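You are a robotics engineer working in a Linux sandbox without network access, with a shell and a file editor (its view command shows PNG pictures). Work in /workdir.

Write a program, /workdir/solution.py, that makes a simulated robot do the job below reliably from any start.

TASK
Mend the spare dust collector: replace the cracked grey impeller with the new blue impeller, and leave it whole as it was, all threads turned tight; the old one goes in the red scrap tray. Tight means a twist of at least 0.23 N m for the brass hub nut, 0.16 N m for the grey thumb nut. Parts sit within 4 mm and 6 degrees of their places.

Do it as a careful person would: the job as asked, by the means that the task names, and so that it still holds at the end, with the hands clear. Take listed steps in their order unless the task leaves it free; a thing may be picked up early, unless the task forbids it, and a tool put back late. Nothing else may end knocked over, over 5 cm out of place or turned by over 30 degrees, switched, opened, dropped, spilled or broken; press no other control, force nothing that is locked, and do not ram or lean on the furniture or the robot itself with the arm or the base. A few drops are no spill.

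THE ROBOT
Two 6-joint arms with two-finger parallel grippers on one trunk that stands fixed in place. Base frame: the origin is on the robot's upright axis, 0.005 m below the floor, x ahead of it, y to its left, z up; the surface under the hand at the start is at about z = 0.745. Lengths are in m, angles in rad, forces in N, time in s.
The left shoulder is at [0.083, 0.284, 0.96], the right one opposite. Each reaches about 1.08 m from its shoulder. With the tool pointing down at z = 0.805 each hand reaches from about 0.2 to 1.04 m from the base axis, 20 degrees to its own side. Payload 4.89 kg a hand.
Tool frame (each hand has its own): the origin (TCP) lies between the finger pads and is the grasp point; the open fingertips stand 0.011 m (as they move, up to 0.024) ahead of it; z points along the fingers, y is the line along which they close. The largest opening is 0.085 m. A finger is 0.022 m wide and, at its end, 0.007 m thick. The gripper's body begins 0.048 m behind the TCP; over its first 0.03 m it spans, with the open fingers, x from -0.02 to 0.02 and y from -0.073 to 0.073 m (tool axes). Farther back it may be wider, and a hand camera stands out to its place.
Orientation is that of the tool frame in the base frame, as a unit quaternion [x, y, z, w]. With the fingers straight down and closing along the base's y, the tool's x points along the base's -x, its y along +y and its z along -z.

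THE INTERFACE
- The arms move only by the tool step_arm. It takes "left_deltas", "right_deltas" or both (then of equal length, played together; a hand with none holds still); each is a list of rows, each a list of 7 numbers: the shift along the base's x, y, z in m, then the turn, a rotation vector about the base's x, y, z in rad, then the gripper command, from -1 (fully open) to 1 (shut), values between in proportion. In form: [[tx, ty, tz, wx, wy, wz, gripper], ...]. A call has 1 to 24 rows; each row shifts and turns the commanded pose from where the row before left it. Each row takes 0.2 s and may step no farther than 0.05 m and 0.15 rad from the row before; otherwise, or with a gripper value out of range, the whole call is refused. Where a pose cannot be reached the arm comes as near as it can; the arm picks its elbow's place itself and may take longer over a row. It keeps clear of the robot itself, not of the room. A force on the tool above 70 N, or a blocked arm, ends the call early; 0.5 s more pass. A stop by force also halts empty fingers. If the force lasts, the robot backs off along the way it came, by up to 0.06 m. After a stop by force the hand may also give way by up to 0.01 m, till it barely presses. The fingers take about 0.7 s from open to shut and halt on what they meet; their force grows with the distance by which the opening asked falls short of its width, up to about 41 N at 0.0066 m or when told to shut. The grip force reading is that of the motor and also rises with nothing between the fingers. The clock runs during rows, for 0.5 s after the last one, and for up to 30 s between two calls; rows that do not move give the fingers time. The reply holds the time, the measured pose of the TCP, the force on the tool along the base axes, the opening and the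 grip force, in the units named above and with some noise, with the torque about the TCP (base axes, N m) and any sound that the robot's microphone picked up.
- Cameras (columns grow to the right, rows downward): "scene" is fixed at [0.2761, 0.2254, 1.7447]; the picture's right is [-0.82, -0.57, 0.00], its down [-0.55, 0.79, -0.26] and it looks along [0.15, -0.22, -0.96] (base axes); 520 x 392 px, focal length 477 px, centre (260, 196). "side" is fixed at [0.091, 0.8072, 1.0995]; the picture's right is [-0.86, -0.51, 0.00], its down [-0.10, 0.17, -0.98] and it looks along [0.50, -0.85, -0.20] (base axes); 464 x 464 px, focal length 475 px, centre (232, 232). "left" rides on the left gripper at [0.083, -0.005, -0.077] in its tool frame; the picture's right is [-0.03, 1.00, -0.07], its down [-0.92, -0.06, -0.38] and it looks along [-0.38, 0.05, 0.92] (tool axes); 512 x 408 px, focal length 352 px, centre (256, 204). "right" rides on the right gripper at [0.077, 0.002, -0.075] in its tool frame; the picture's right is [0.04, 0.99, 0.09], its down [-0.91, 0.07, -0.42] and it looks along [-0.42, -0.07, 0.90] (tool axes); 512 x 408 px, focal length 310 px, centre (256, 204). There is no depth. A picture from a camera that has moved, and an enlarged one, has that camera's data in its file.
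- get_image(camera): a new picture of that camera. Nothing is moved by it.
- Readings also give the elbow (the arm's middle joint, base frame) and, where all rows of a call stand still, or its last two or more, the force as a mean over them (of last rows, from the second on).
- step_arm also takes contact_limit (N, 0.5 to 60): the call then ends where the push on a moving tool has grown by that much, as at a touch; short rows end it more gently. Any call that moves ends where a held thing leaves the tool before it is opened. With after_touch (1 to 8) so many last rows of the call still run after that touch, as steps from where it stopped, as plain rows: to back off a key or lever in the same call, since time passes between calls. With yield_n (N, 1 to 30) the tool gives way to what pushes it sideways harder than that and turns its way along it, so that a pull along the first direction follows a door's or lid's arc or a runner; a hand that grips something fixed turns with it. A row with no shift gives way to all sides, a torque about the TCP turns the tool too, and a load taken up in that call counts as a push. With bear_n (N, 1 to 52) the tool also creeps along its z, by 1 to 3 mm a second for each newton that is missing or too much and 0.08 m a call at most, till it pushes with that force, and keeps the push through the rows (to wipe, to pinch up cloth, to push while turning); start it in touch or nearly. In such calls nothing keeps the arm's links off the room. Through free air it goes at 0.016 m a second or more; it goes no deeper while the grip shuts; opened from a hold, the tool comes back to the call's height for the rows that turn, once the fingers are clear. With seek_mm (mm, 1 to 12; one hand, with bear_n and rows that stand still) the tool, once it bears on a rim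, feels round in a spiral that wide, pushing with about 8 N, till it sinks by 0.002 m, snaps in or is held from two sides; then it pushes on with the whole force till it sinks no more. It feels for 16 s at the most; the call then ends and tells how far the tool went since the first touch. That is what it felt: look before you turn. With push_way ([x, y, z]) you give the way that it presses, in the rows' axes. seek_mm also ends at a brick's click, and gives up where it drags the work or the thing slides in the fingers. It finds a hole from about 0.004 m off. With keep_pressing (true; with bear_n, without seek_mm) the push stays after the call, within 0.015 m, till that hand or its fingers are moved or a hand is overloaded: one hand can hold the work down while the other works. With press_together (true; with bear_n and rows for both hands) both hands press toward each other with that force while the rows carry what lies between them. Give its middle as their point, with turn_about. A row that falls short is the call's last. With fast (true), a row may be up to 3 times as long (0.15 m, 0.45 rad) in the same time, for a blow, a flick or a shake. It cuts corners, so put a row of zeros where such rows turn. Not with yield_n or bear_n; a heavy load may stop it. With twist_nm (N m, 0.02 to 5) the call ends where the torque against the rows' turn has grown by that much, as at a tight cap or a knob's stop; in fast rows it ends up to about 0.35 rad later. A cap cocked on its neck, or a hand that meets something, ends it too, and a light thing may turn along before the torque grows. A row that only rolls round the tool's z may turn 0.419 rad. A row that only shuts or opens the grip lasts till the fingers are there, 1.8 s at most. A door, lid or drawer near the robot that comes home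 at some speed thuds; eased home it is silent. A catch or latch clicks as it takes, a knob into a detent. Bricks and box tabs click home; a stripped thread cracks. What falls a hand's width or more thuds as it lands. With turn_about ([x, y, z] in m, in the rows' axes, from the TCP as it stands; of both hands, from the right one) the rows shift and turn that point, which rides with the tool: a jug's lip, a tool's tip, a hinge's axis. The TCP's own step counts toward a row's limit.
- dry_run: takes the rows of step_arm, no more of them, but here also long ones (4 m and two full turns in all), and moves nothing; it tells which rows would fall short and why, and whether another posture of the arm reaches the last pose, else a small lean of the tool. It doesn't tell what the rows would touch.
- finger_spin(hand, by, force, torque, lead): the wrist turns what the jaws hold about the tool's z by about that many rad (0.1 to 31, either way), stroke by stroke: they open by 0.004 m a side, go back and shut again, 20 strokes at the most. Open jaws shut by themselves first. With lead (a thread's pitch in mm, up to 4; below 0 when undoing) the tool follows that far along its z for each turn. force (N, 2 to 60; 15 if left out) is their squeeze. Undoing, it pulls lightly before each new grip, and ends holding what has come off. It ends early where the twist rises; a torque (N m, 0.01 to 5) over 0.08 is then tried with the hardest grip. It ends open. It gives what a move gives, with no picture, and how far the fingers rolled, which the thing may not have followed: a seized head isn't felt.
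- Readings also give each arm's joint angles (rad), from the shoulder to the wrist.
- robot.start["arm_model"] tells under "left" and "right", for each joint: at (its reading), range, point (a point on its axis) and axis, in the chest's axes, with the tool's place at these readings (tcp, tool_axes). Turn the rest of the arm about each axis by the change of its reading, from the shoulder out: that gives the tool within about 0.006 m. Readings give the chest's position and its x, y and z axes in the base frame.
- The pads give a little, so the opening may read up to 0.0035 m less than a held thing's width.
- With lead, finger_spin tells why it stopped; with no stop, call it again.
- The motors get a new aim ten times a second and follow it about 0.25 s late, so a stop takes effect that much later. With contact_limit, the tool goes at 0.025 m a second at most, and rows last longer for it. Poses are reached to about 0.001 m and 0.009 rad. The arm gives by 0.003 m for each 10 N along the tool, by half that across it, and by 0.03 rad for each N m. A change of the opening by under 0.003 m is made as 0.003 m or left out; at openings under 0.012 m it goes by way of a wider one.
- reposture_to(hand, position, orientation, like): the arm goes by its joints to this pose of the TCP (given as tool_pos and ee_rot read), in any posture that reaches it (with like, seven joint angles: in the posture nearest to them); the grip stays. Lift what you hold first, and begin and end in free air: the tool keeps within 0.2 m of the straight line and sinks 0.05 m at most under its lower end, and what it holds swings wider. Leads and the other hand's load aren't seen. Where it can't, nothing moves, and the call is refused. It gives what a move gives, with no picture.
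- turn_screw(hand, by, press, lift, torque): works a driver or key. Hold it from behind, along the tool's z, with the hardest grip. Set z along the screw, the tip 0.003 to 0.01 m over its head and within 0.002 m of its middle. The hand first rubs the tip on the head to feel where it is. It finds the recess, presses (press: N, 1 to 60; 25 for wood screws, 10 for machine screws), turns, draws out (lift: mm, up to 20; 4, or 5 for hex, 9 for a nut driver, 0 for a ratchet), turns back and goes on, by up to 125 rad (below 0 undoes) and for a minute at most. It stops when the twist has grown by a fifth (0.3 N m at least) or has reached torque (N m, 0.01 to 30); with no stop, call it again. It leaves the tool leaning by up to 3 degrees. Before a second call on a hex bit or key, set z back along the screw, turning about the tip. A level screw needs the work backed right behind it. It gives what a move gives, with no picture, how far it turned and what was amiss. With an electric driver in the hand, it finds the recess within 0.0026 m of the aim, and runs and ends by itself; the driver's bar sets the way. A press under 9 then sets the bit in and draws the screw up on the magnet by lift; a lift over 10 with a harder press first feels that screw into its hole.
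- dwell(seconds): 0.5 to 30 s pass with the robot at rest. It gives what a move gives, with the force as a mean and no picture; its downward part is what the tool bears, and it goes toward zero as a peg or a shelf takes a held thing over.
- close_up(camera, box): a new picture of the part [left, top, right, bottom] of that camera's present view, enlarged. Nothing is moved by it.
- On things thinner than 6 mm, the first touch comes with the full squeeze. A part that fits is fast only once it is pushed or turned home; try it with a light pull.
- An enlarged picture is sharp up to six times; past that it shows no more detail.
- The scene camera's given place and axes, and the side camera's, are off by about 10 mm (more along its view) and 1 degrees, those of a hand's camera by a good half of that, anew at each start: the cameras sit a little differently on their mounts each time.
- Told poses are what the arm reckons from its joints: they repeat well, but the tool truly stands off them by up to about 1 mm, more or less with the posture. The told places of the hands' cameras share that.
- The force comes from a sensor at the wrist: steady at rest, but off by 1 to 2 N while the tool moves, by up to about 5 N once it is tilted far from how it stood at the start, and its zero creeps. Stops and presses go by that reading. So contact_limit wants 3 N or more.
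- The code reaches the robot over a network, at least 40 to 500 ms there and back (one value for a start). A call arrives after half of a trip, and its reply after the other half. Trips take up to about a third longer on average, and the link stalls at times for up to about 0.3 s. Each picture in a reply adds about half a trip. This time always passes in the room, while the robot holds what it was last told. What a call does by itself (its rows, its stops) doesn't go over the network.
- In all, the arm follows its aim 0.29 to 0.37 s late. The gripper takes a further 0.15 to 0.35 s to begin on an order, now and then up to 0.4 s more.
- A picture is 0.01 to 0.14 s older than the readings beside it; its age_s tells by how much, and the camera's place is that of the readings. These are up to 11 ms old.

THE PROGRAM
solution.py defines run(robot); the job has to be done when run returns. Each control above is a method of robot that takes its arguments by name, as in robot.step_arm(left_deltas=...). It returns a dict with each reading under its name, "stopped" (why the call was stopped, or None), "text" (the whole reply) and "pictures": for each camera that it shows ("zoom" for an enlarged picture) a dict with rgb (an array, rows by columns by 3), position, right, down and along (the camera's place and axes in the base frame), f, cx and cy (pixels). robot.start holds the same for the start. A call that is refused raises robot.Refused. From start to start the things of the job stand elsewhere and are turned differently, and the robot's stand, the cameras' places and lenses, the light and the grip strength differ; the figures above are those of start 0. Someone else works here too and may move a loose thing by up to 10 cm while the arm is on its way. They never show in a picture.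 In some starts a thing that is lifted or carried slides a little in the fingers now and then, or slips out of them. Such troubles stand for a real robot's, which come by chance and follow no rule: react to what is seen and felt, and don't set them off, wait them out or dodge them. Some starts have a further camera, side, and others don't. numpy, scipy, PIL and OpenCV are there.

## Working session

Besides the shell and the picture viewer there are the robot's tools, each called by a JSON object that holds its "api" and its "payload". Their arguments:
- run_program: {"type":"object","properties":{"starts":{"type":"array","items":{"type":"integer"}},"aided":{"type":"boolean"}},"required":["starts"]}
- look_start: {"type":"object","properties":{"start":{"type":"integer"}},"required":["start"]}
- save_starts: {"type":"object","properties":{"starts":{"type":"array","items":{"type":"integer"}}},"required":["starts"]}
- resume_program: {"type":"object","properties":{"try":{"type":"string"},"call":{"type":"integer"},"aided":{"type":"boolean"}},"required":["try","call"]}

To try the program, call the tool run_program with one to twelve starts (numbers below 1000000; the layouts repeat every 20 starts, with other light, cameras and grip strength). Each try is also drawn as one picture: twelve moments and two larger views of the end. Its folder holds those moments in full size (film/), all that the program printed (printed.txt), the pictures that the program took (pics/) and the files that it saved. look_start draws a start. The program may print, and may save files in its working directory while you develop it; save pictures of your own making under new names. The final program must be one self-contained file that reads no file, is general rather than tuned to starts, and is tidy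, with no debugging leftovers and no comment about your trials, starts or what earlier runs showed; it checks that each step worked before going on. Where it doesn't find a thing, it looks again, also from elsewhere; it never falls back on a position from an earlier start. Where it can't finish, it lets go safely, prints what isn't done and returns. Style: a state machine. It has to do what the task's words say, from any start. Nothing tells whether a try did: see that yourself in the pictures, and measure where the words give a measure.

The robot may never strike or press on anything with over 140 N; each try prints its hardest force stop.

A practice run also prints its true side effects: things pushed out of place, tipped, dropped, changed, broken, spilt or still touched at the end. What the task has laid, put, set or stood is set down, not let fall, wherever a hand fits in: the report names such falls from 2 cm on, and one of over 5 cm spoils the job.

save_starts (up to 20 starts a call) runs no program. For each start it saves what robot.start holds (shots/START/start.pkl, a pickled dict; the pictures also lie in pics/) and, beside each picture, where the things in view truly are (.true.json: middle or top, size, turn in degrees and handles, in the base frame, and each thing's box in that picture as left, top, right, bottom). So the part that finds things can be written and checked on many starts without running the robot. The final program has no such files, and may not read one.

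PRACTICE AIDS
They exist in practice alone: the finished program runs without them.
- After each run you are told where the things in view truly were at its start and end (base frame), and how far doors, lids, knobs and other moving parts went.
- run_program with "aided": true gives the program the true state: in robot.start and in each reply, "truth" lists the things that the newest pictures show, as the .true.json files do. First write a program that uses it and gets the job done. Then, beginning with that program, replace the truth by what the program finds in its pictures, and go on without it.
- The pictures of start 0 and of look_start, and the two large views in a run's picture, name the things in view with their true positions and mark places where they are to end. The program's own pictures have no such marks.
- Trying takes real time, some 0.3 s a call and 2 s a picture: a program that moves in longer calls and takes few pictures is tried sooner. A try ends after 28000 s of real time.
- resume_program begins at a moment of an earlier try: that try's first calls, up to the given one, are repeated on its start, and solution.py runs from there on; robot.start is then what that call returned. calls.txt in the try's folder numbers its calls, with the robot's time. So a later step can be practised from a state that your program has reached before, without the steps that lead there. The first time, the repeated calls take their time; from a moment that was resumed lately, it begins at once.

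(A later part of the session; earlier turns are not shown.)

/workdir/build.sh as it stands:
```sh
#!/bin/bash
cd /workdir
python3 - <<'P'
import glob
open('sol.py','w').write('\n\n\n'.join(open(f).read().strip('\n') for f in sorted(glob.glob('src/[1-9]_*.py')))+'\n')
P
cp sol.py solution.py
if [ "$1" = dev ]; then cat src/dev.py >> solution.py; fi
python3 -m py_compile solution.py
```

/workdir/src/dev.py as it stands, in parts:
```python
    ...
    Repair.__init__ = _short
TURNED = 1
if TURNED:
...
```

{"api": "run_program", "payload": {"starts": [237,229,233,53,213,214,215,216,217,218,219,220], "aided": true}}

```text
start 237: the program ran to its end; ended at 1281 s after 690 calls; force stops 0; side effects: none; picture: runs/034_start237/film.png
truly, at the start (base frame, m): spare dust collector case middle [0.476, 0.141, 0.786], turned -62.0 degrees; blue impeller middle [0.408, -0.091, 0.742], turned -137.0 degrees; fan guard middle [0.476, 0.141, 0.807], turned -62.0 degrees; pleated filter cassette middle [0.476, 0.141, 0.818], turned -62.0 degrees; padded grille middle [0.476, 0.141, 0.83], turned -62.0 degrees; grey thumb nut middle [0.44, 0.209, 0.837], turned -62.0 degrees; grey thumb nut middle [0.512, 0.073, 0.837], turned -62.0 degrees; red scrap tray top [0.665, -0.184, 0.735], turned 86.0 degrees; leaflet middle [0.744, 0.19, 0.865], turned -81.0 degrees; bag of cotton pads middle [0.505, 0.495, 0.831], turned 50.0 degrees; red scrap tray middle [0.665, -0.184, 0.745], turned -94.0 degrees; hand gel pump bottle middle [0.899, -0.208, 0.834], turned -117.0 degrees
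truly, at the end (base frame, m): spare dust collector case middle [0.474, 0.141, 0.786], turned -62.0 degrees; blue impeller middle [0.472, 0.142, 0.766], turned 151.0 degrees; fan guard middle [0.474, 0.141, 0.807], turned -62.0 degrees; pleated filter cassette middle [0.473, 0.141, 0.818], turned -62.0 degrees; padded grille middle [0.474, 0.14, 0.83], turned -62.0 degrees; grey thumb nut middle [0.438, 0.209, 0.837], turned 30.0 degrees; grey thumb nut middle [0.509, 0.073, 0.837], turned 21.0 degrees; cracked grey impeller middle [0.665, -0.184, 0.746], turned -58.0 degrees; red scrap tray top [0.665, -0.184, 0.735], turned 86.0 degrees; bag of cotton pads middle [0.505, 0.495, 0.831], turned 50.0 degrees
The FAKE False
fingers did not close on the first thumb nut
The dust collector is mended.

start 229: the program ran to its end; ended at 1279 s after 737 calls; force stops 0; side effects: none; picture: runs/034_start229/film.png
truly, at the start (base frame, m): spare dust collector case middle [0.424, 0.166, 0.786], turned -71.0 degrees; blue impeller middle [0.377, -0.069, 0.743], turned -142.0 degrees; fan guard middle [0.424, 0.166, 0.807], turned -71.0 degrees; pleated filter cassette middle [0.424, 0.166, 0.818], turned -71.0 degrees; padded grille middle [0.424, 0.166, 0.829], turned -71.0 degrees; grey thumb nut middle [0.4, 0.237, 0.836], turned -71.0 degrees; grey thumb nut middle [0.448, 0.094, 0.836], turned -71.0 degrees; red scrap tray top [0.564, -0.205, 0.736], turned 102.0 degrees; bag of cotton pads middle [0.658, 0.538, 0.832], turned 173.0 degrees; red scrap tray middle [0.564, -0.205, 0.747], turned -78.0 degrees; leaflet middle [0.779, 0.159, 0.863], turned -70.0 degrees
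truly, at the end (base frame, m): spare dust collector case middle [0.423, 0.165, 0.786], turned -72.0 degrees; blue impeller middle [0.421, 0.164, 0.766], turned -144.0 degrees; fan guard middle [0.424, 0.165, 0.807], turned -72.0 degrees; pleated filter cassette middle [0.423, 0.166, 0.818], turned -72.0 degrees; padded grille middle [0.424, 0.165, 0.829], turned -72.0 degrees; grey thumb nut middle [0.399, 0.237, 0.836], turned -164.0 degrees; grey thumb nut middle [0.447, 0.094, 0.836], turned -146.0 degrees; cracked grey impeller middle [0.567, -0.207, 0.747], turned -61.0 degrees; red scrap tray top [0.564, -0.205, 0.736], turned 102.0 degrees
The FAKE False
stopped in row 5 (left hand): the held thing left the tool; the commanded pose i
The dust collector is mended.

start 233: the program ran to its end; ended at 1526 s after 794 calls; force stops 1, the hardest at 90 N; side effects: none; picture: runs/034_start233/film.png
truly, at the start (base frame, m): spare dust collector case middle [0.546, 0.069, 0.802], turned -70.0 degrees; blue impeller middle [0.366, 0.079, 0.758], turned -170.0 degrees; fan guard middle [0.546, 0.069, 0.823], turned -70.0 degrees; pleated filter cassette middle [0.546, 0.069, 0.834], turned -70.0 degrees; padded grille middle [0.546, 0.069, 0.846], turned -70.0 degrees; grey thumb nut middle [0.52, 0.141, 0.853], turned -70.0 degrees; grey thumb nut middle [0.572, -0.004, 0.853], turned -70.0 degrees; red scrap tray top [0.493, -0.142, 0.751], turned 99.0 degrees; polish remover bottle middle [0.581, 0.276, 0.816], turned -72.0 degrees; red scrap tray middle [0.493, -0.142, 0.762], turned -81.0 degrees; leaflet middle [0.795, 0.136, 0.88], turned -83.0 degrees
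truly, at the end (base frame, m): spare dust collector case middle [0.555, 0.072, 0.802], turned -50.0 degrees; blue impeller middle [0.552, 0.073, 0.782], turned 165.0 degrees; fan guard middle [0.556, 0.072, 0.823], turned -50.0 degrees; pleated filter cassette middle [0.554, 0.071, 0.834], turned -50.0 degrees; padded grille middle [0.555, 0.071, 0.846], turned -50.0 degrees; grey thumb nut middle [0.505, 0.13, 0.853], turned -146.0 degrees; grey thumb nut middle [0.604, 0.013, 0.853], turned -149.0 degrees; cracked grey impeller middle [0.494, -0.146, 0.762], turned -63.0 degrees; red scrap tray top [0.493, -0.142, 0.751], turned 99.0 degrees
The FAKE True
stopped in row 1 (left hand): the held thing left the tool; the commanded pose i
Setback: FAKE tip
Setback: FAKE tip
The dust collector is mended.

start 53: the program ran to its end; ended at 1581 s after 818 calls; force stops 0; side effects: none; picture: runs/034_start53/film.png
truly, at the start (base frame, m): spare dust collector case middle [0.546, 0.069, 0.802], turned -70.0 degrees; blue impeller middle [0.366, 0.079, 0.758], turned -170.0 degrees; fan guard middle [0.546, 0.069, 0.823], turned -70.0 degrees; pleated filter cassette middle [0.546, 0.069, 0.834], turned -70.0 degrees; padded grille middle [0.546, 0.069, 0.846], turned -70.0 degrees; grey thumb nut middle [0.52, 0.141, 0.853], turned -70.0 degrees; grey thumb nut middle [0.572, -0.004, 0.853], turned -70.0 degrees; red scrap tray top [0.493, -0.142, 0.751], turned 100.0 degrees; red scrap tray middle [0.493, -0.142, 0.762], turned -80.0 degrees; polish remover bottle middle [0.581, 0.276, 0.816], turned -72.0 degrees; leaflet middle [0.795, 0.136, 0.88], turned -83.0 degrees
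truly, at the end (base frame, m): spare dust collector case middle [0.558, 0.07, 0.802], turned -53.0 degrees; blue impeller middle [0.556, 0.071, 0.782], turned 163.0 degrees; fan guard middle [0.557, 0.07, 0.823], turned -52.0 degrees; pleated filter cassette middle [0.558, 0.071, 0.834], turned -52.0 degrees; padded grille middle [0.557, 0.07, 0.846], turned -53.0 degrees; grey thumb nut middle [0.511, 0.131, 0.853], turned 178.0 degrees; grey thumb nut middle [0.605, 0.009, 0.853], turned 151.0 degrees; cracked grey impeller middle [0.496, -0.143, 0.762], turned -63.0 degrees; red scrap tray top [0.493, -0.142, 0.751], turned 100.0 degrees
The FAKE True
stopped in row 15 (left hand): the held thing left the tool; the commanded pose
stopped in row 1 (left hand): the held thing left the tool; the commanded pose i
Setback: FAKE tip
Setback: FAKE tip
The dust collector is mended.

start 213: the program ran to its end; ended at 1503 s after 690 calls; force stops 0; side effects: none; picture: runs/034_start213/film.png
truly, at the start (base frame, m): spare dust collector case middle [0.546, 0.069, 0.802], turned -70.0 degrees; blue impeller middle [0.366, 0.079, 0.758], turned -170.0 degrees; fan guard middle [0.546, 0.069, 0.823], turned -70.0 degrees; pleated filter cassette middle [0.546, 0.069, 0.834], turned -70.0 degrees; padded grille middle [0.546, 0.069, 0.846], turned -70.0 degrees; grey thumb nut middle [0.52, 0.141, 0.853], turned -70.0 degrees; grey thumb nut middle [0.572, -0.004, 0.853], turned -70.0 degrees; red scrap tray top [0.493, -0.142, 0.751], turned 99.0 degrees; polish remover bottle middle [0.581, 0.276, 0.816], turned -72.0 degrees; red scrap tray middle [0.493, -0.142, 0.762], turned -81.0 degrees; leaflet middle [0.795, 0.136, 0.88],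 turned -83.0 degrees
truly, at the end (base frame, m): spare dust collector case middle [0.545, 0.068, 0.802], turned -71.0 degrees; blue impeller middle [0.543, 0.07, 0.782], turned 145.0 degrees; fan guard middle [0.547, 0.067, 0.823], turned -71.0 degrees; pleated filter cassette middle [0.546, 0.066, 0.834], turned -71.0 degrees; padded grille middle [0.546, 0.067, 0.846], turned -71.0 degrees; grey thumb nut middle [0.52, 0.141, 0.853], turned 162.0 degrees; grey thumb nut middle [0.571, -0.005, 0.853], turned -178.0 degrees; cracked grey impeller middle [0.495, -0.145, 0.762], turned -63.0 degrees; red scrap tray top [0.493, -0.142, 0.751], turned 99.0 degrees
The FAKE False
The dust collector is mended.

start 214: the program ran to its end; ended at 1344 s after 701 calls; force stops 0; side effects: none; picture: runs/034_start214/film.png
truly, at the start (base frame, m): spare dust collector case middle [0.547, 0.186, 0.791], turned -108.0 degrees; blue impeller middle [0.421, 0.019, 0.75], turned 178.0 degrees; fan guard middle [0.547, 0.186, 0.81], turned -108.0 degrees; pleated filter cassette middle [0.547, 0.186, 0.821], turned -108.0 degrees; padded grille middle [0.547, 0.186, 0.832], turned -108.0 degrees; grey thumb nut middle [0.57, 0.255, 0.839], turned -108.0 degrees; grey thumb nut middle [0.524, 0.118, 0.839], turned -108.0 degrees; red scrap tray top [0.471, -0.161, 0.743], turned 61.0 degrees; red scrap tray middle [0.471, -0.161, 0.753], turned -119.0 degrees; dusting brush middle [0.83, 0.463, 0.8], turned 76.0 degrees; leaflet middle [0.832, 0.11, 0.882], turned -88.0 degrees; polish remover bottle middle [0.722, -0.375, 0.808], turned -122.0 degrees
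truly, at the end (base frame, m): spare dust collector case middle [0.547, 0.185, 0.791], turned -107.0 degrees; blue impeller middle [0.547, 0.187, 0.772], turned 108.0 degrees; fan guard middle [0.547, 0.185, 0.81], turned -107.0 degrees; pleated filter cassette middle [0.547, 0.185, 0.821], turned -107.0 degrees; padded grille middle [0.547, 0.184, 0.832], turned -107.0 degrees; grey thumb nut middle [0.568, 0.254, 0.839], turned 60.0 degrees; grey thumb nut middle [0.525, 0.116, 0.839], turned -6.0 degrees; cracked grey impeller middle [0.472, -0.164, 0.753], turned -83.0 degrees; red scrap tray top [0.471, -0.161, 0.743], turned 61.0 degrees
The FAKE False
grille slipped out of the fingers
The dust collector is mended.

start 215: the program ran to its end; ended at 1395 s after 743 calls; force stops 0; side effects: none; picture: runs/034_start215/film.png
truly, at the start (base frame, m): spare dust collector case middle [0.833, 0.166, 0.791], turned -158.0 degrees; blue impeller middle [0.745, -0.154, 0.747], turned 53.0 degrees; fan guard middle [0.833, 0.166, 0.812], turned -158.0 degrees; pleated filter cassette middle [0.833, 0.166, 0.823], turned -158.0 degrees; padded grille middle [0.833, 0.166, 0.834], turned -158.0 degrees; grey thumb nut middle [0.904, 0.196, 0.842], turned -158.0 degrees; grey thumb nut middle [0.762, 0.137, 0.842], turned -158.0 degrees; red scrap tray top [0.903, -0.158, 0.741], turned 90.0 degrees
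truly, at the end (base frame, m): spare dust collector case middle [0.834, 0.168, 0.791], turned -158.0 degrees; blue impeller middle [0.835, 0.171, 0.771], turned 58.0 degrees; fan guard middle [0.835, 0.168, 0.812], turned -158.0 degrees; pleated filter cassette middle [0.834, 0.168, 0.823], turned -158.0 degrees; padded grille middle [0.835, 0.168, 0.834], turned -157.0 degrees; grey thumb nut middle [0.905, 0.197, 0.842], turned -132.0 degrees; grey thumb nut middle [0.763, 0.139, 0.842], turned -99.0 degrees; cracked grey impeller middle [0.9, -0.158, 0.752], turned -126.0 degrees; red scrap tray top [0.903, -0.158, 0.741], turned 90.0 degrees
The FAKE False
fingers did not close on the first thumb nut
The dust collector is mended.

start 216: the program ran to its end; ended at 1769 s after 839 calls; force stops 0; side effects: none; picture: runs/034_start216/film.png
truly, at the start (base frame, m): spare dust collector case middle [0.542, 0.013, 0.792], turned -82.0 degrees; blue impeller middle [0.358, -0.132, 0.748], turned -111.0 degrees; fan guard middle [0.542, 0.013, 0.813], turned -82.0 degrees; pleated filter cassette middle [0.542, 0.013, 0.824], turned -82.0 degrees; padded grille middle [0.542, 0.013, 0.836], turned -82.0 degrees; grey thumb nut middle [0.531, 0.09, 0.843], turned -82.0 degrees; grey thumb nut middle [0.552, -0.064, 0.843], turned -82.0 degrees; red scrap tray top [0.551, -0.28, 0.741], turned 97.0 degrees; red scrap tray middle [0.551, -0.28, 0.751], turned -83.0 degrees; leaflet middle [0.797, -0.138, 0.88], turned -89.0 degrees; bag of cotton pads middle [0.843, 0.284, 0.837], turned -85.0 degrees
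truly, at the end (base frame, m): spare dust collector case middle [0.552, 0.013, 0.792], turned -63.0 degrees; blue impeller middle [0.553, 0.011, 0.772], turned -63.0 degrees; fan guard middle [0.553, 0.014, 0.813], turned -63.0 degrees; pleated filter cassette middle [0.552, 0.014, 0.824], turned -62.0 degrees; padded grille middle [0.553, 0.013, 0.836], turned -63.0 degrees; grey thumb nut middle [0.516, 0.082, 0.843], turned -150.0 degrees; grey thumb nut middle [0.588, -0.055, 0.843], turned -126.0 degrees; cracked grey impeller middle [0.552, -0.282, 0.752], turned -66.0 degrees; red scrap tray top [0.551, -0.28, 0.741], turned 97.0 degrees
The FAKE True
second thumb nut slipped out of the fingers
fan guard slipped out of the fingers
stopped in row 7 (left hand): the held thing left the tool; the commanded pose i
Setback: FAKE tip
Setback: FAKE tip
The dust collector is mended.

start 217: the program ran to its end; ended at 1333 s after 774 calls; force stops 0; side effects: none; picture: runs/034_start217/film.png
truly, at the start (base frame, m): spare dust collector case middle [0.476, 0.141, 0.786], turned -62.0 degrees; blue impeller middle [0.408, -0.091, 0.742], turned -137.0 degrees; fan guard middle [0.476, 0.141, 0.807], turned -62.0 degrees; pleated filter cassette middle [0.476, 0.141, 0.818], turned -62.0 degrees; padded grille middle [0.476, 0.141, 0.83], turned -62.0 degrees; grey thumb nut middle [0.44, 0.209, 0.837], turned -62.0 degrees; grey thumb nut middle [0.512, 0.073, 0.837], turned -62.0 degrees; red scrap tray top [0.665, -0.184, 0.735], turned 86.0 degrees; bag of cotton pads middle [0.505, 0.495, 0.831], turned 50.0 degrees; leaflet middle [0.744, 0.19, 0.865], turned -81.0 degrees; red scrap tray middle [0.665, -0.184, 0.745],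 turned -94.0 degrees
truly, at the end (base frame, m): spare dust collector case middle [0.479, 0.145, 0.786], turned -54.0 degrees; blue impeller middle [0.477, 0.143, 0.766], turned -127.0 degrees; fan guard middle [0.48, 0.144, 0.807], turned -54.0 degrees; pleated filter cassette middle [0.48, 0.144, 0.818], turned -54.0 degrees; padded grille middle [0.48, 0.144, 0.83], turned -54.0 degrees; grey thumb nut middle [0.434, 0.207, 0.837], turned 19.0 degrees; grey thumb nut middle [0.524, 0.082, 0.837], turned 25.0 degrees; cracked grey impeller middle [0.667, -0.187, 0.746], turned -58.0 degrees; red scrap tray top [0.665, -0.184, 0.735], turned 86.0 degrees; bag of cotton pads middle [0.505, 0.495, 0.831], turned 50.0 degrees
The FAKE True
fan guard slipped out of the fingers
Setback: FAKE tip
Setback: FAKE tip
The dust collector is mended.

start 218: the program ran to its end; ended at 1568 s after 714 calls; force stops 0; side effects: none; picture: runs/034_start218/film.png
truly, at the start (base frame, m): spare dust collector case middle [0.423, 0.149, 0.788], turned -59.0 degrees; blue impeller middle [0.382, -0.114, 0.744], turned 84.0 degrees; fan guard middle [0.423, 0.149, 0.809], turned -59.0 degrees; pleated filter cassette middle [0.423, 0.149, 0.82], turned -59.0 degrees; padded grille middle [0.423, 0.149, 0.832], turned -59.0 degrees; grey thumb nut middle [0.383, 0.214, 0.839], turned -59.0 degrees; grey thumb nut middle [0.463, 0.083, 0.839], turned -59.0 degrees; red scrap tray top [0.57, -0.147, 0.737], turned 107.0 degrees; dusting brush middle [0.565, 0.3, 0.794], turned 57.0 degrees; red scrap tray middle [0.57, -0.147, 0.748], turned -73.0 degrees; leaflet middle [0.81, 0.162, 0.875], turned -82.0 degrees
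truly, at the end (base frame, m): spare dust collector case middle [0.423, 0.149, 0.788], turned -59.0 degrees; blue impeller middle [0.423, 0.152, 0.768], turned 85.0 degrees; fan guard middle [0.423, 0.148, 0.809], turned -58.0 degrees; pleated filter cassette middle [0.423, 0.149, 0.82], turned -59.0 degrees; padded grille middle [0.423, 0.148, 0.832], turned -58.0 degrees; grey thumb nut middle [0.383, 0.214, 0.839], turned 41.0 degrees; grey thumb nut middle [0.463, 0.083, 0.839], turned 58.0 degrees; cracked grey impeller middle [0.573, -0.149, 0.748], turned -56.0 degrees; red scrap tray top [0.57, -0.147, 0.737], turned 107.0 degrees
The FAKE False
grille slipped out of the fingers
The dust collector is mended.

start 219: the program ran to its end; ended at 1307 s after 738 calls; force stops 0; side effects: none; picture: runs/034_start219/film.png
truly, at the start (base frame, m): spare dust collector case middle [0.466, 0.298, 0.801], turned -93.0 degrees; blue impeller middle [0.328, -0.006, 0.757], turned 37.0 degrees; fan guard middle [0.466, 0.298, 0.822], turned -93.0 degrees; pleated filter cassette middle [0.466, 0.298, 0.833], turned -93.0 degrees; padded grille middle [0.466, 0.298, 0.845], turned -93.0 degrees; grey thumb nut middle [0.47, 0.376, 0.852], turned -93.0 degrees; grey thumb nut middle [0.461, 0.221, 0.852], turned -93.0 degrees; red scrap tray top [0.531, -0.086, 0.75], turned 100.0 degrees; red scrap tray middle [0.531, -0.086, 0.76], turned -80.0 degrees; hand gel pump bottle middle [0.747, -0.226, 0.848], turned 81.0 degrees; leaflet middle [0.729, 0.342, 0.888], turned -86.0 degrees
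truly, at the end (base frame, m): spare dust collector case middle [0.465, 0.299, 0.801], turned -93.0 degrees; blue impeller middle [0.467, 0.301, 0.78], turned 50.0 degrees; fan guard middle [0.465, 0.298, 0.822], turned -93.0 degrees; pleated filter cassette middle [0.466, 0.298, 0.833], turned -93.0 degrees; padded grille middle [0.465, 0.298, 0.845], turned -93.0 degrees; grey thumb nut middle [0.469, 0.376, 0.852], turned -131.0 degrees; grey thumb nut middle [0.46, 0.221, 0.852], turned -138.0 degrees; cracked grey impeller middle [0.533, -0.088, 0.761], turned -63.0 degrees; red scrap tray top [0.531, -0.086, 0.75], turned 100.0 degrees
The FAKE False
The dust collector is mended.

start 220: the program ran to its end; ended at 1442 s after 765 calls; force stops 0; side effects: none; picture: runs/034_start220/film.png
truly, at the start (base frame, m): spare dust collector case middle [0.53, 0.168, 0.797], turned -41.0 degrees; blue impeller middle [0.35, -0.072, 0.755], turned 127.0 degrees; fan guard middle [0.53, 0.168, 0.817], turned -41.0 degrees; pleated filter cassette middle [0.53, 0.168, 0.828], turned -41.0 degrees; padded grille middle [0.53, 0.168, 0.839], turned -41.0 degrees; grey thumb nut middle [0.475, 0.216, 0.845], turned -41.0 degrees; grey thumb nut middle [0.585, 0.12, 0.845], turned -41.0 degrees; red scrap tray top [0.491, -0.174, 0.749], turned 61.0 degrees; leaflet middle [0.79, -0.033, 0.885], turned -92.0 degrees; red scrap tray middle [0.491, -0.174, 0.761], turned -119.0 degrees
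truly, at the end (base frame, m): spare dust collector case middle [0.537, 0.175, 0.797], turned -21.0 degrees; blue impeller middle [0.535, 0.177, 0.778], turned 122.0 degrees; fan guard middle [0.538, 0.174, 0.817], turned -21.0 degrees; pleated filter cassette middle [0.537, 0.174, 0.828], turned -21.0 degrees; padded grille middle [0.537, 0.174, 0.839], turned -21.0 degrees; grey thumb nut middle [0.469, 0.201, 0.845], turned -64.0 degrees; grey thumb nut middle [0.605, 0.148, 0.845], turned -51.0 degrees; cracked grey impeller middle [0.493, -0.175, 0.76], turned -11.0 degrees; red scrap tray top [0.491, -0.174, 0.749], turned 61.0 degrees
The FAKE True
blue impeller is no longer where it was
Setback: FAKE tip
Setback: FAKE tip
The dust collector is mended.
```

```bash
cd /workdir; sed -i 's/^TURNED = 1/TURNED = 0/' src/dev.py; ./build.sh; cp solution.py v/solution_034.py
n=$(grep -n "stops so far" runs/034_start233/log.txt | head -1 | cut -d: -f1); sed -n "$((n-8)),$((n+8))p" runs/034_start233/log.txt | cut -c1-330; grep -A16 "STATE straighten" runs/034_start217/log.txt | grep "^  #" | cut -c1-260
```

```text
  #315 658 step l n15 d[0.0, 0.0, 0.0] w-5.80  [0.5476, 0.0698, 0.8263] y171.2 t0.1 F [0.0, -0.8, 0.4] T [0.1, 0.02, 0.0] g 0.0344 0.1 
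  #316 659 step l n1 d[0.0, 0.0, 0.0] w0.00  [0.5476, 0.0698, 0.8263] y171.1 t0.2 F [-0.2, -0.9, 0.7] T [0.12, 0.0, 0.0] g 0.0236 89.0 
  #317 663 step l n15 d[0.0, 0.0, 0.9] w5.80 {'twist_nm': 0.25} [0.5476, 0.07, 0.8274] y143.3 t0.2 F [0.2, 0.0, 0.6] T [-0.01, 0.04, 0.0] g 0.0236 89.1 
  #318 665 step l n4 d[0.0, 0.0, 7.0] w0.00 {'contact_limit': 3.0} [0.5478, 0.0698, 0.8347] y143.3 t0.2 F [-0.2, -0.1, -0.2] T [0.0, -0.02, -0.01] g 0.0236 88.5 
STATE lay_down take off hub nut t=665 call=318 cpu=58
  #319 666 step l n2 d[0.0, 0.0, 66.2] w0.00  [0.5477, 0.07, 0.9009] y143.3 t0.2 F [0.0, -0.4, -0.1] T [0.03, 0.01, -0.01] g 0.0236 88.9 
  #320 672 step l n22 d[-257.9, 130.1, 0.0] w-2.94  [0.2901, 0.1997, 0.9009] y-25.0 t0.4 F [0.2, -0.1, 0.0] T [0.0, 0.04, 0.01] g 0.0236 88.9 
  #321 677 step l n23 d[0.0, 0.0, -112.3] w0.00 {'contact_limit': 5} [0.2906, 0.1993, 0.7883] y-25.0 t0.2 F [-0.3, 0.0, 0.0] T [-0.01, -0.03, 0.02] g 0.0236 88.0 
  #322 680 step l n13 d[0.0, 0.0, -24.0] w0.00 {'contact_limit': 3.0} [0.2902, 0.1997, 0.7771] y-25.0 t0.3 F [2.4, -0.3, 2.4] T [-0.01, 0.21, 0.0] g 0.0236 88.3 stops so far: 1, the hardest at 90 N | stopped in row 10 (left hand): the force on the tool passed its limit at 90 N (the readings are from after the stop); the commande
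  #323 682 step l n1 d[0.0, 0.0, 0.0] w0.00  [0.29, 0.1994, 0.7751] y-25.0 t0.2 F [0.0, 0.2, 0.8] T [-0.06, 0.02, 0.0] g 0.0341 0.1 stops so far: 1, the hardest at 90 N
STATE inspect take off hub nut t=682 call=323 cpu=58
  #324 684 step l n3 d[-0.0, 0.0, 74.3] w-0.00  [0.2893, 0.1994, 0.8497] y-25.0 t0.2 F [0.3, -0.4, 0.1] T [0.05, 0.06, 0.0] g 0.0341 0.1 stops so far: 1, the hardest at 90 N
  #325 pic left
      T spare dust collector case [0.548, 0.069, 0.802] -74.0 0 [0.747, 0.857]
      T brass hub nut [0.29, 0.2, 0.753] -77.0 0 [0.747, 0.759]
    fit hub nut #325 dof3 [0.2889 0.1993 0.7476] yaw -25.0 tilt 0.0 sc 1.051 sup 0.95 paint 1.00 share 1.00 moved [-1.1 -0.4  0. ]
STATE inspect scrap cracked impeller t=684 call=325 cpu=58
```

```bash
cd /workdir; grep -n "EX" -B22 probe12.py | sed -n 1,60p | cut -c1-200; grep -h "^EX" runs/012_start6[06]/log.txt | cut -c1-200 | head -20
```

```text
1-
2-# ---- probe: tightening variants, drops
3-import random
4-def angle_now(job, tag):
5-    o = job.robot.r.get_image(camera=job.arm.side); job.robot.n += 1
6-    c = [x['yaw'] for x in o['truth'] if 'case' in x['name'] and 'centre' in x]
7-    u = [x['yaw'] for x in o['truth'] if 'nut' in x['name'] and 'goal' not in x['name'] and 'centre' in x and flat_distance(x['centre'], job.arm.pose.p) < .012]
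8:    print('EX', tag, 'case', c, 'nut', [round((c[0] - y) % 360) for y in u] if c else None)
9-def tz(arm): return float(arm.read('ft_torque')[2])
10-def refind(job, nut):
11-    job.arm.grip(nut.opening); job.locate(nut); job.reach_for(nut)
12-def loosen(job, nut, a=1.3):
13-    arm = job.arm; refind(job, nut); job.wind_back(nut, 0.5); job.close_on(nut)
14-    arm.move(arm.aim.shifted(-PRESS * UP)); arm.roll(a, swing=0.1); arm.move(arm.aim.shifted(PRESS * UP)); arm.grip(nut.opening)
15-def steps(job, nut, zero, cap):
16-    arm = job.arm; tw = []; fz = []; extra = 0
17-    arm.move(arm.aim.shifted(-PRESS * UP))
18-    while len(tw) < cap and extra < 3:
19-        arm.roll(-0.06, -0.1 * MM); tw.append(tz(arm) - zero); fz.append(round(arm.read('ft_force')[2]))
20-        if extra or sum(tw[-6:]) / 6 > nut.torque + 0.1: extra += 1
21:    print('EX gf', arm.read('gripper_force'), 'tw', np.round(tw, 2).tolist(), 'fz', fz)
22-    arm.move(arm.aim.at_height(arm.pose.p[2] + MM))
23-def experiment(job, nut):
24:    arm = job.arm; print('EX NUT', nut.name)
25-    refind(job, nut); angle_now(job, 'initial')
26-    loosen(job, nut, 0.6); refind(job, nut); job.wind_back(nut, 1.5); zero = tz(arm)
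27-    arm.grip(nut.width * nut.mm - 2.5 * MM); arm.move(arm.aim.shifted(-3 * MM * UP)); after = 0
28-    for k in range(22):
29-        arm.roll(-0.07); t = [tz(arm) - zero]
30-        angle_now(job, 'cal gf %.0f T %.2f' % (arm.read('gripper_force'), t[0]))
31-        after += after > 0 or t[0] > 0.06
32-        if after > 7: break
33-    arm.move(arm.aim.at_height(arm.pose.p[2] + MM))
34-    cap = 16 if nut is job.hub_nut else 26
35-    for variant in 'ABCD':
36-        loosen(job, nut, 1.6); refind(job, nut); job.wind_back(nut, WRIST_RANGE); job.close_on(nut); arm.move(arm.aim.shifted(-2 * MM * UP))
37-        arm.roll(-4, -0.6 * MM, swing=0.125, twist_nm=0.1)
38-        job.wind_back(nut, min(arm.wrist(arm.aim) + 1.5, WRIST_RANGE)); zero = tz(arm)
39-        angle_now(job, variant + ' onset')
40-        if variant == 'A': job.close_on(nut); steps(job, nut, zero, cap)
41-        if variant == 'B': arm.grip(nut.width * nut.mm - 4 * MM); steps(job, nut, zero, cap)
42-        if variant == 'C':
43-            arm.reply = job.robot.finger_spin(hand=arm.side, by=2.0, force=25, torque=nut.torque + 0.12, lead=1.0); arm.aim = arm.pose; arm.opening = 0.03
44:            print('EX', ' | '.join(l for l in arm.reply['text'].split('\n') if not l.startswith(('left_', 'right_', 'chest'))))
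45-        if variant == 'D':
46-            job.close_on(nut); arm.move(arm.aim.shifted(-PRESS * UP)); y = arm.pose.yaw
47-            arm.roll(-0.6 if nut is job.hub_nut else -0.9, -1 * MM, swing=0.08)
48:            print('EX T %.2f fz %.0f' % (tz(arm) - zero, arm.read('ft_force')[2])); arm.move(arm.aim.at_height(arm.pose.p[2] + MM))
EX NUT first thumb nut
EX initial case [-41.0] nut [0]
EX cal gf 26 T 0.01 case [-41.0] nut [329]
EX cal gf 26 T 0.01 case [-41.0] nut [333]
EX cal gf 27 T 0.03 case [-41.0] nut [337]
EX cal gf 26 T 0.05 case [-41.0] nut [341]
EX cal gf 26 T 0.08 case [-41.0] nut [345]
EX cal gf 26 T 0.07 case [-41.0] nut [349]
EX cal gf 26 T 0.10 case [-41.0] nut [352]
EX cal gf 26 T 0.15 case [-41.0] nut [356]
EX cal gf 26 T 0.17 case [-41.0] nut [359]
EX cal gf 26 T 0.12 case [-41.0] nut [2]
EX cal gf 16 T 0.02 case [-45.0] nut [259]
EX cal gf 26 T 0.01 case [-45.0] nut [263]
EX A onset case [-45.0] nut [349]
EX gf 93.6 tw [0.11, 0.13, 0.15, 0.18, 0.09, 0.24, 0.27, 0.34, 0.35, 0.47, 0.42, 0.54] fz [16, 15, 13, 12, 16, 13, 14, 19, 16, 16, 15, 18]
EX A end case [-47.0] nut [28]
EX B onset case [-46.0] nut [351]
EX gf 45.7 tw [0.05, 0.14, 0.2, 0.22, 0.25, 0.3, 0.32, 0.36, 0.41, 0.4] fz [15, 16, 16, 16, 15, 17, 15, 14, 17, 17]
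EX B end case [-47.0] nut [21]
```

```bash
cd /workdir; ./build.sh; cmp solution.py v/solution_034.py && echo same; awk 'length>110' solution.py; grep -n -i "truth\|pickle\|open(\|debug\|trial\|start [0-9]\|TODO" solution.py; grep -n "print(" solution.py; wc -l solution.py; python3 -c "import solution"
```

```text
same
623:        trial = place(unknowns)
624:        found = [EdgeMatch(view, trial, others, window) for view in views]
628:        trial = place(unknowns)
629:        return np.concatenate([m.travel(trial) * m.pixel_size for m in matches])
1021:    def is_open(self, point):
1361:                      if rests(start.p, bearer) and self.table.is_open(start.p)]
1415:            sighting = self.table.is_open(place.p) and self.sight_fallen(part, place)
1614:                print(f"Setback: {trouble}")
1617:                print(f"Giving up: {trouble}")
2013:            print(f"The hand could not withdraw: {trouble}")
2018:            print(f"Not done: {goal} the {part.name}")
2020:            print("The dust collector is mended.")
2024 solution.py
```

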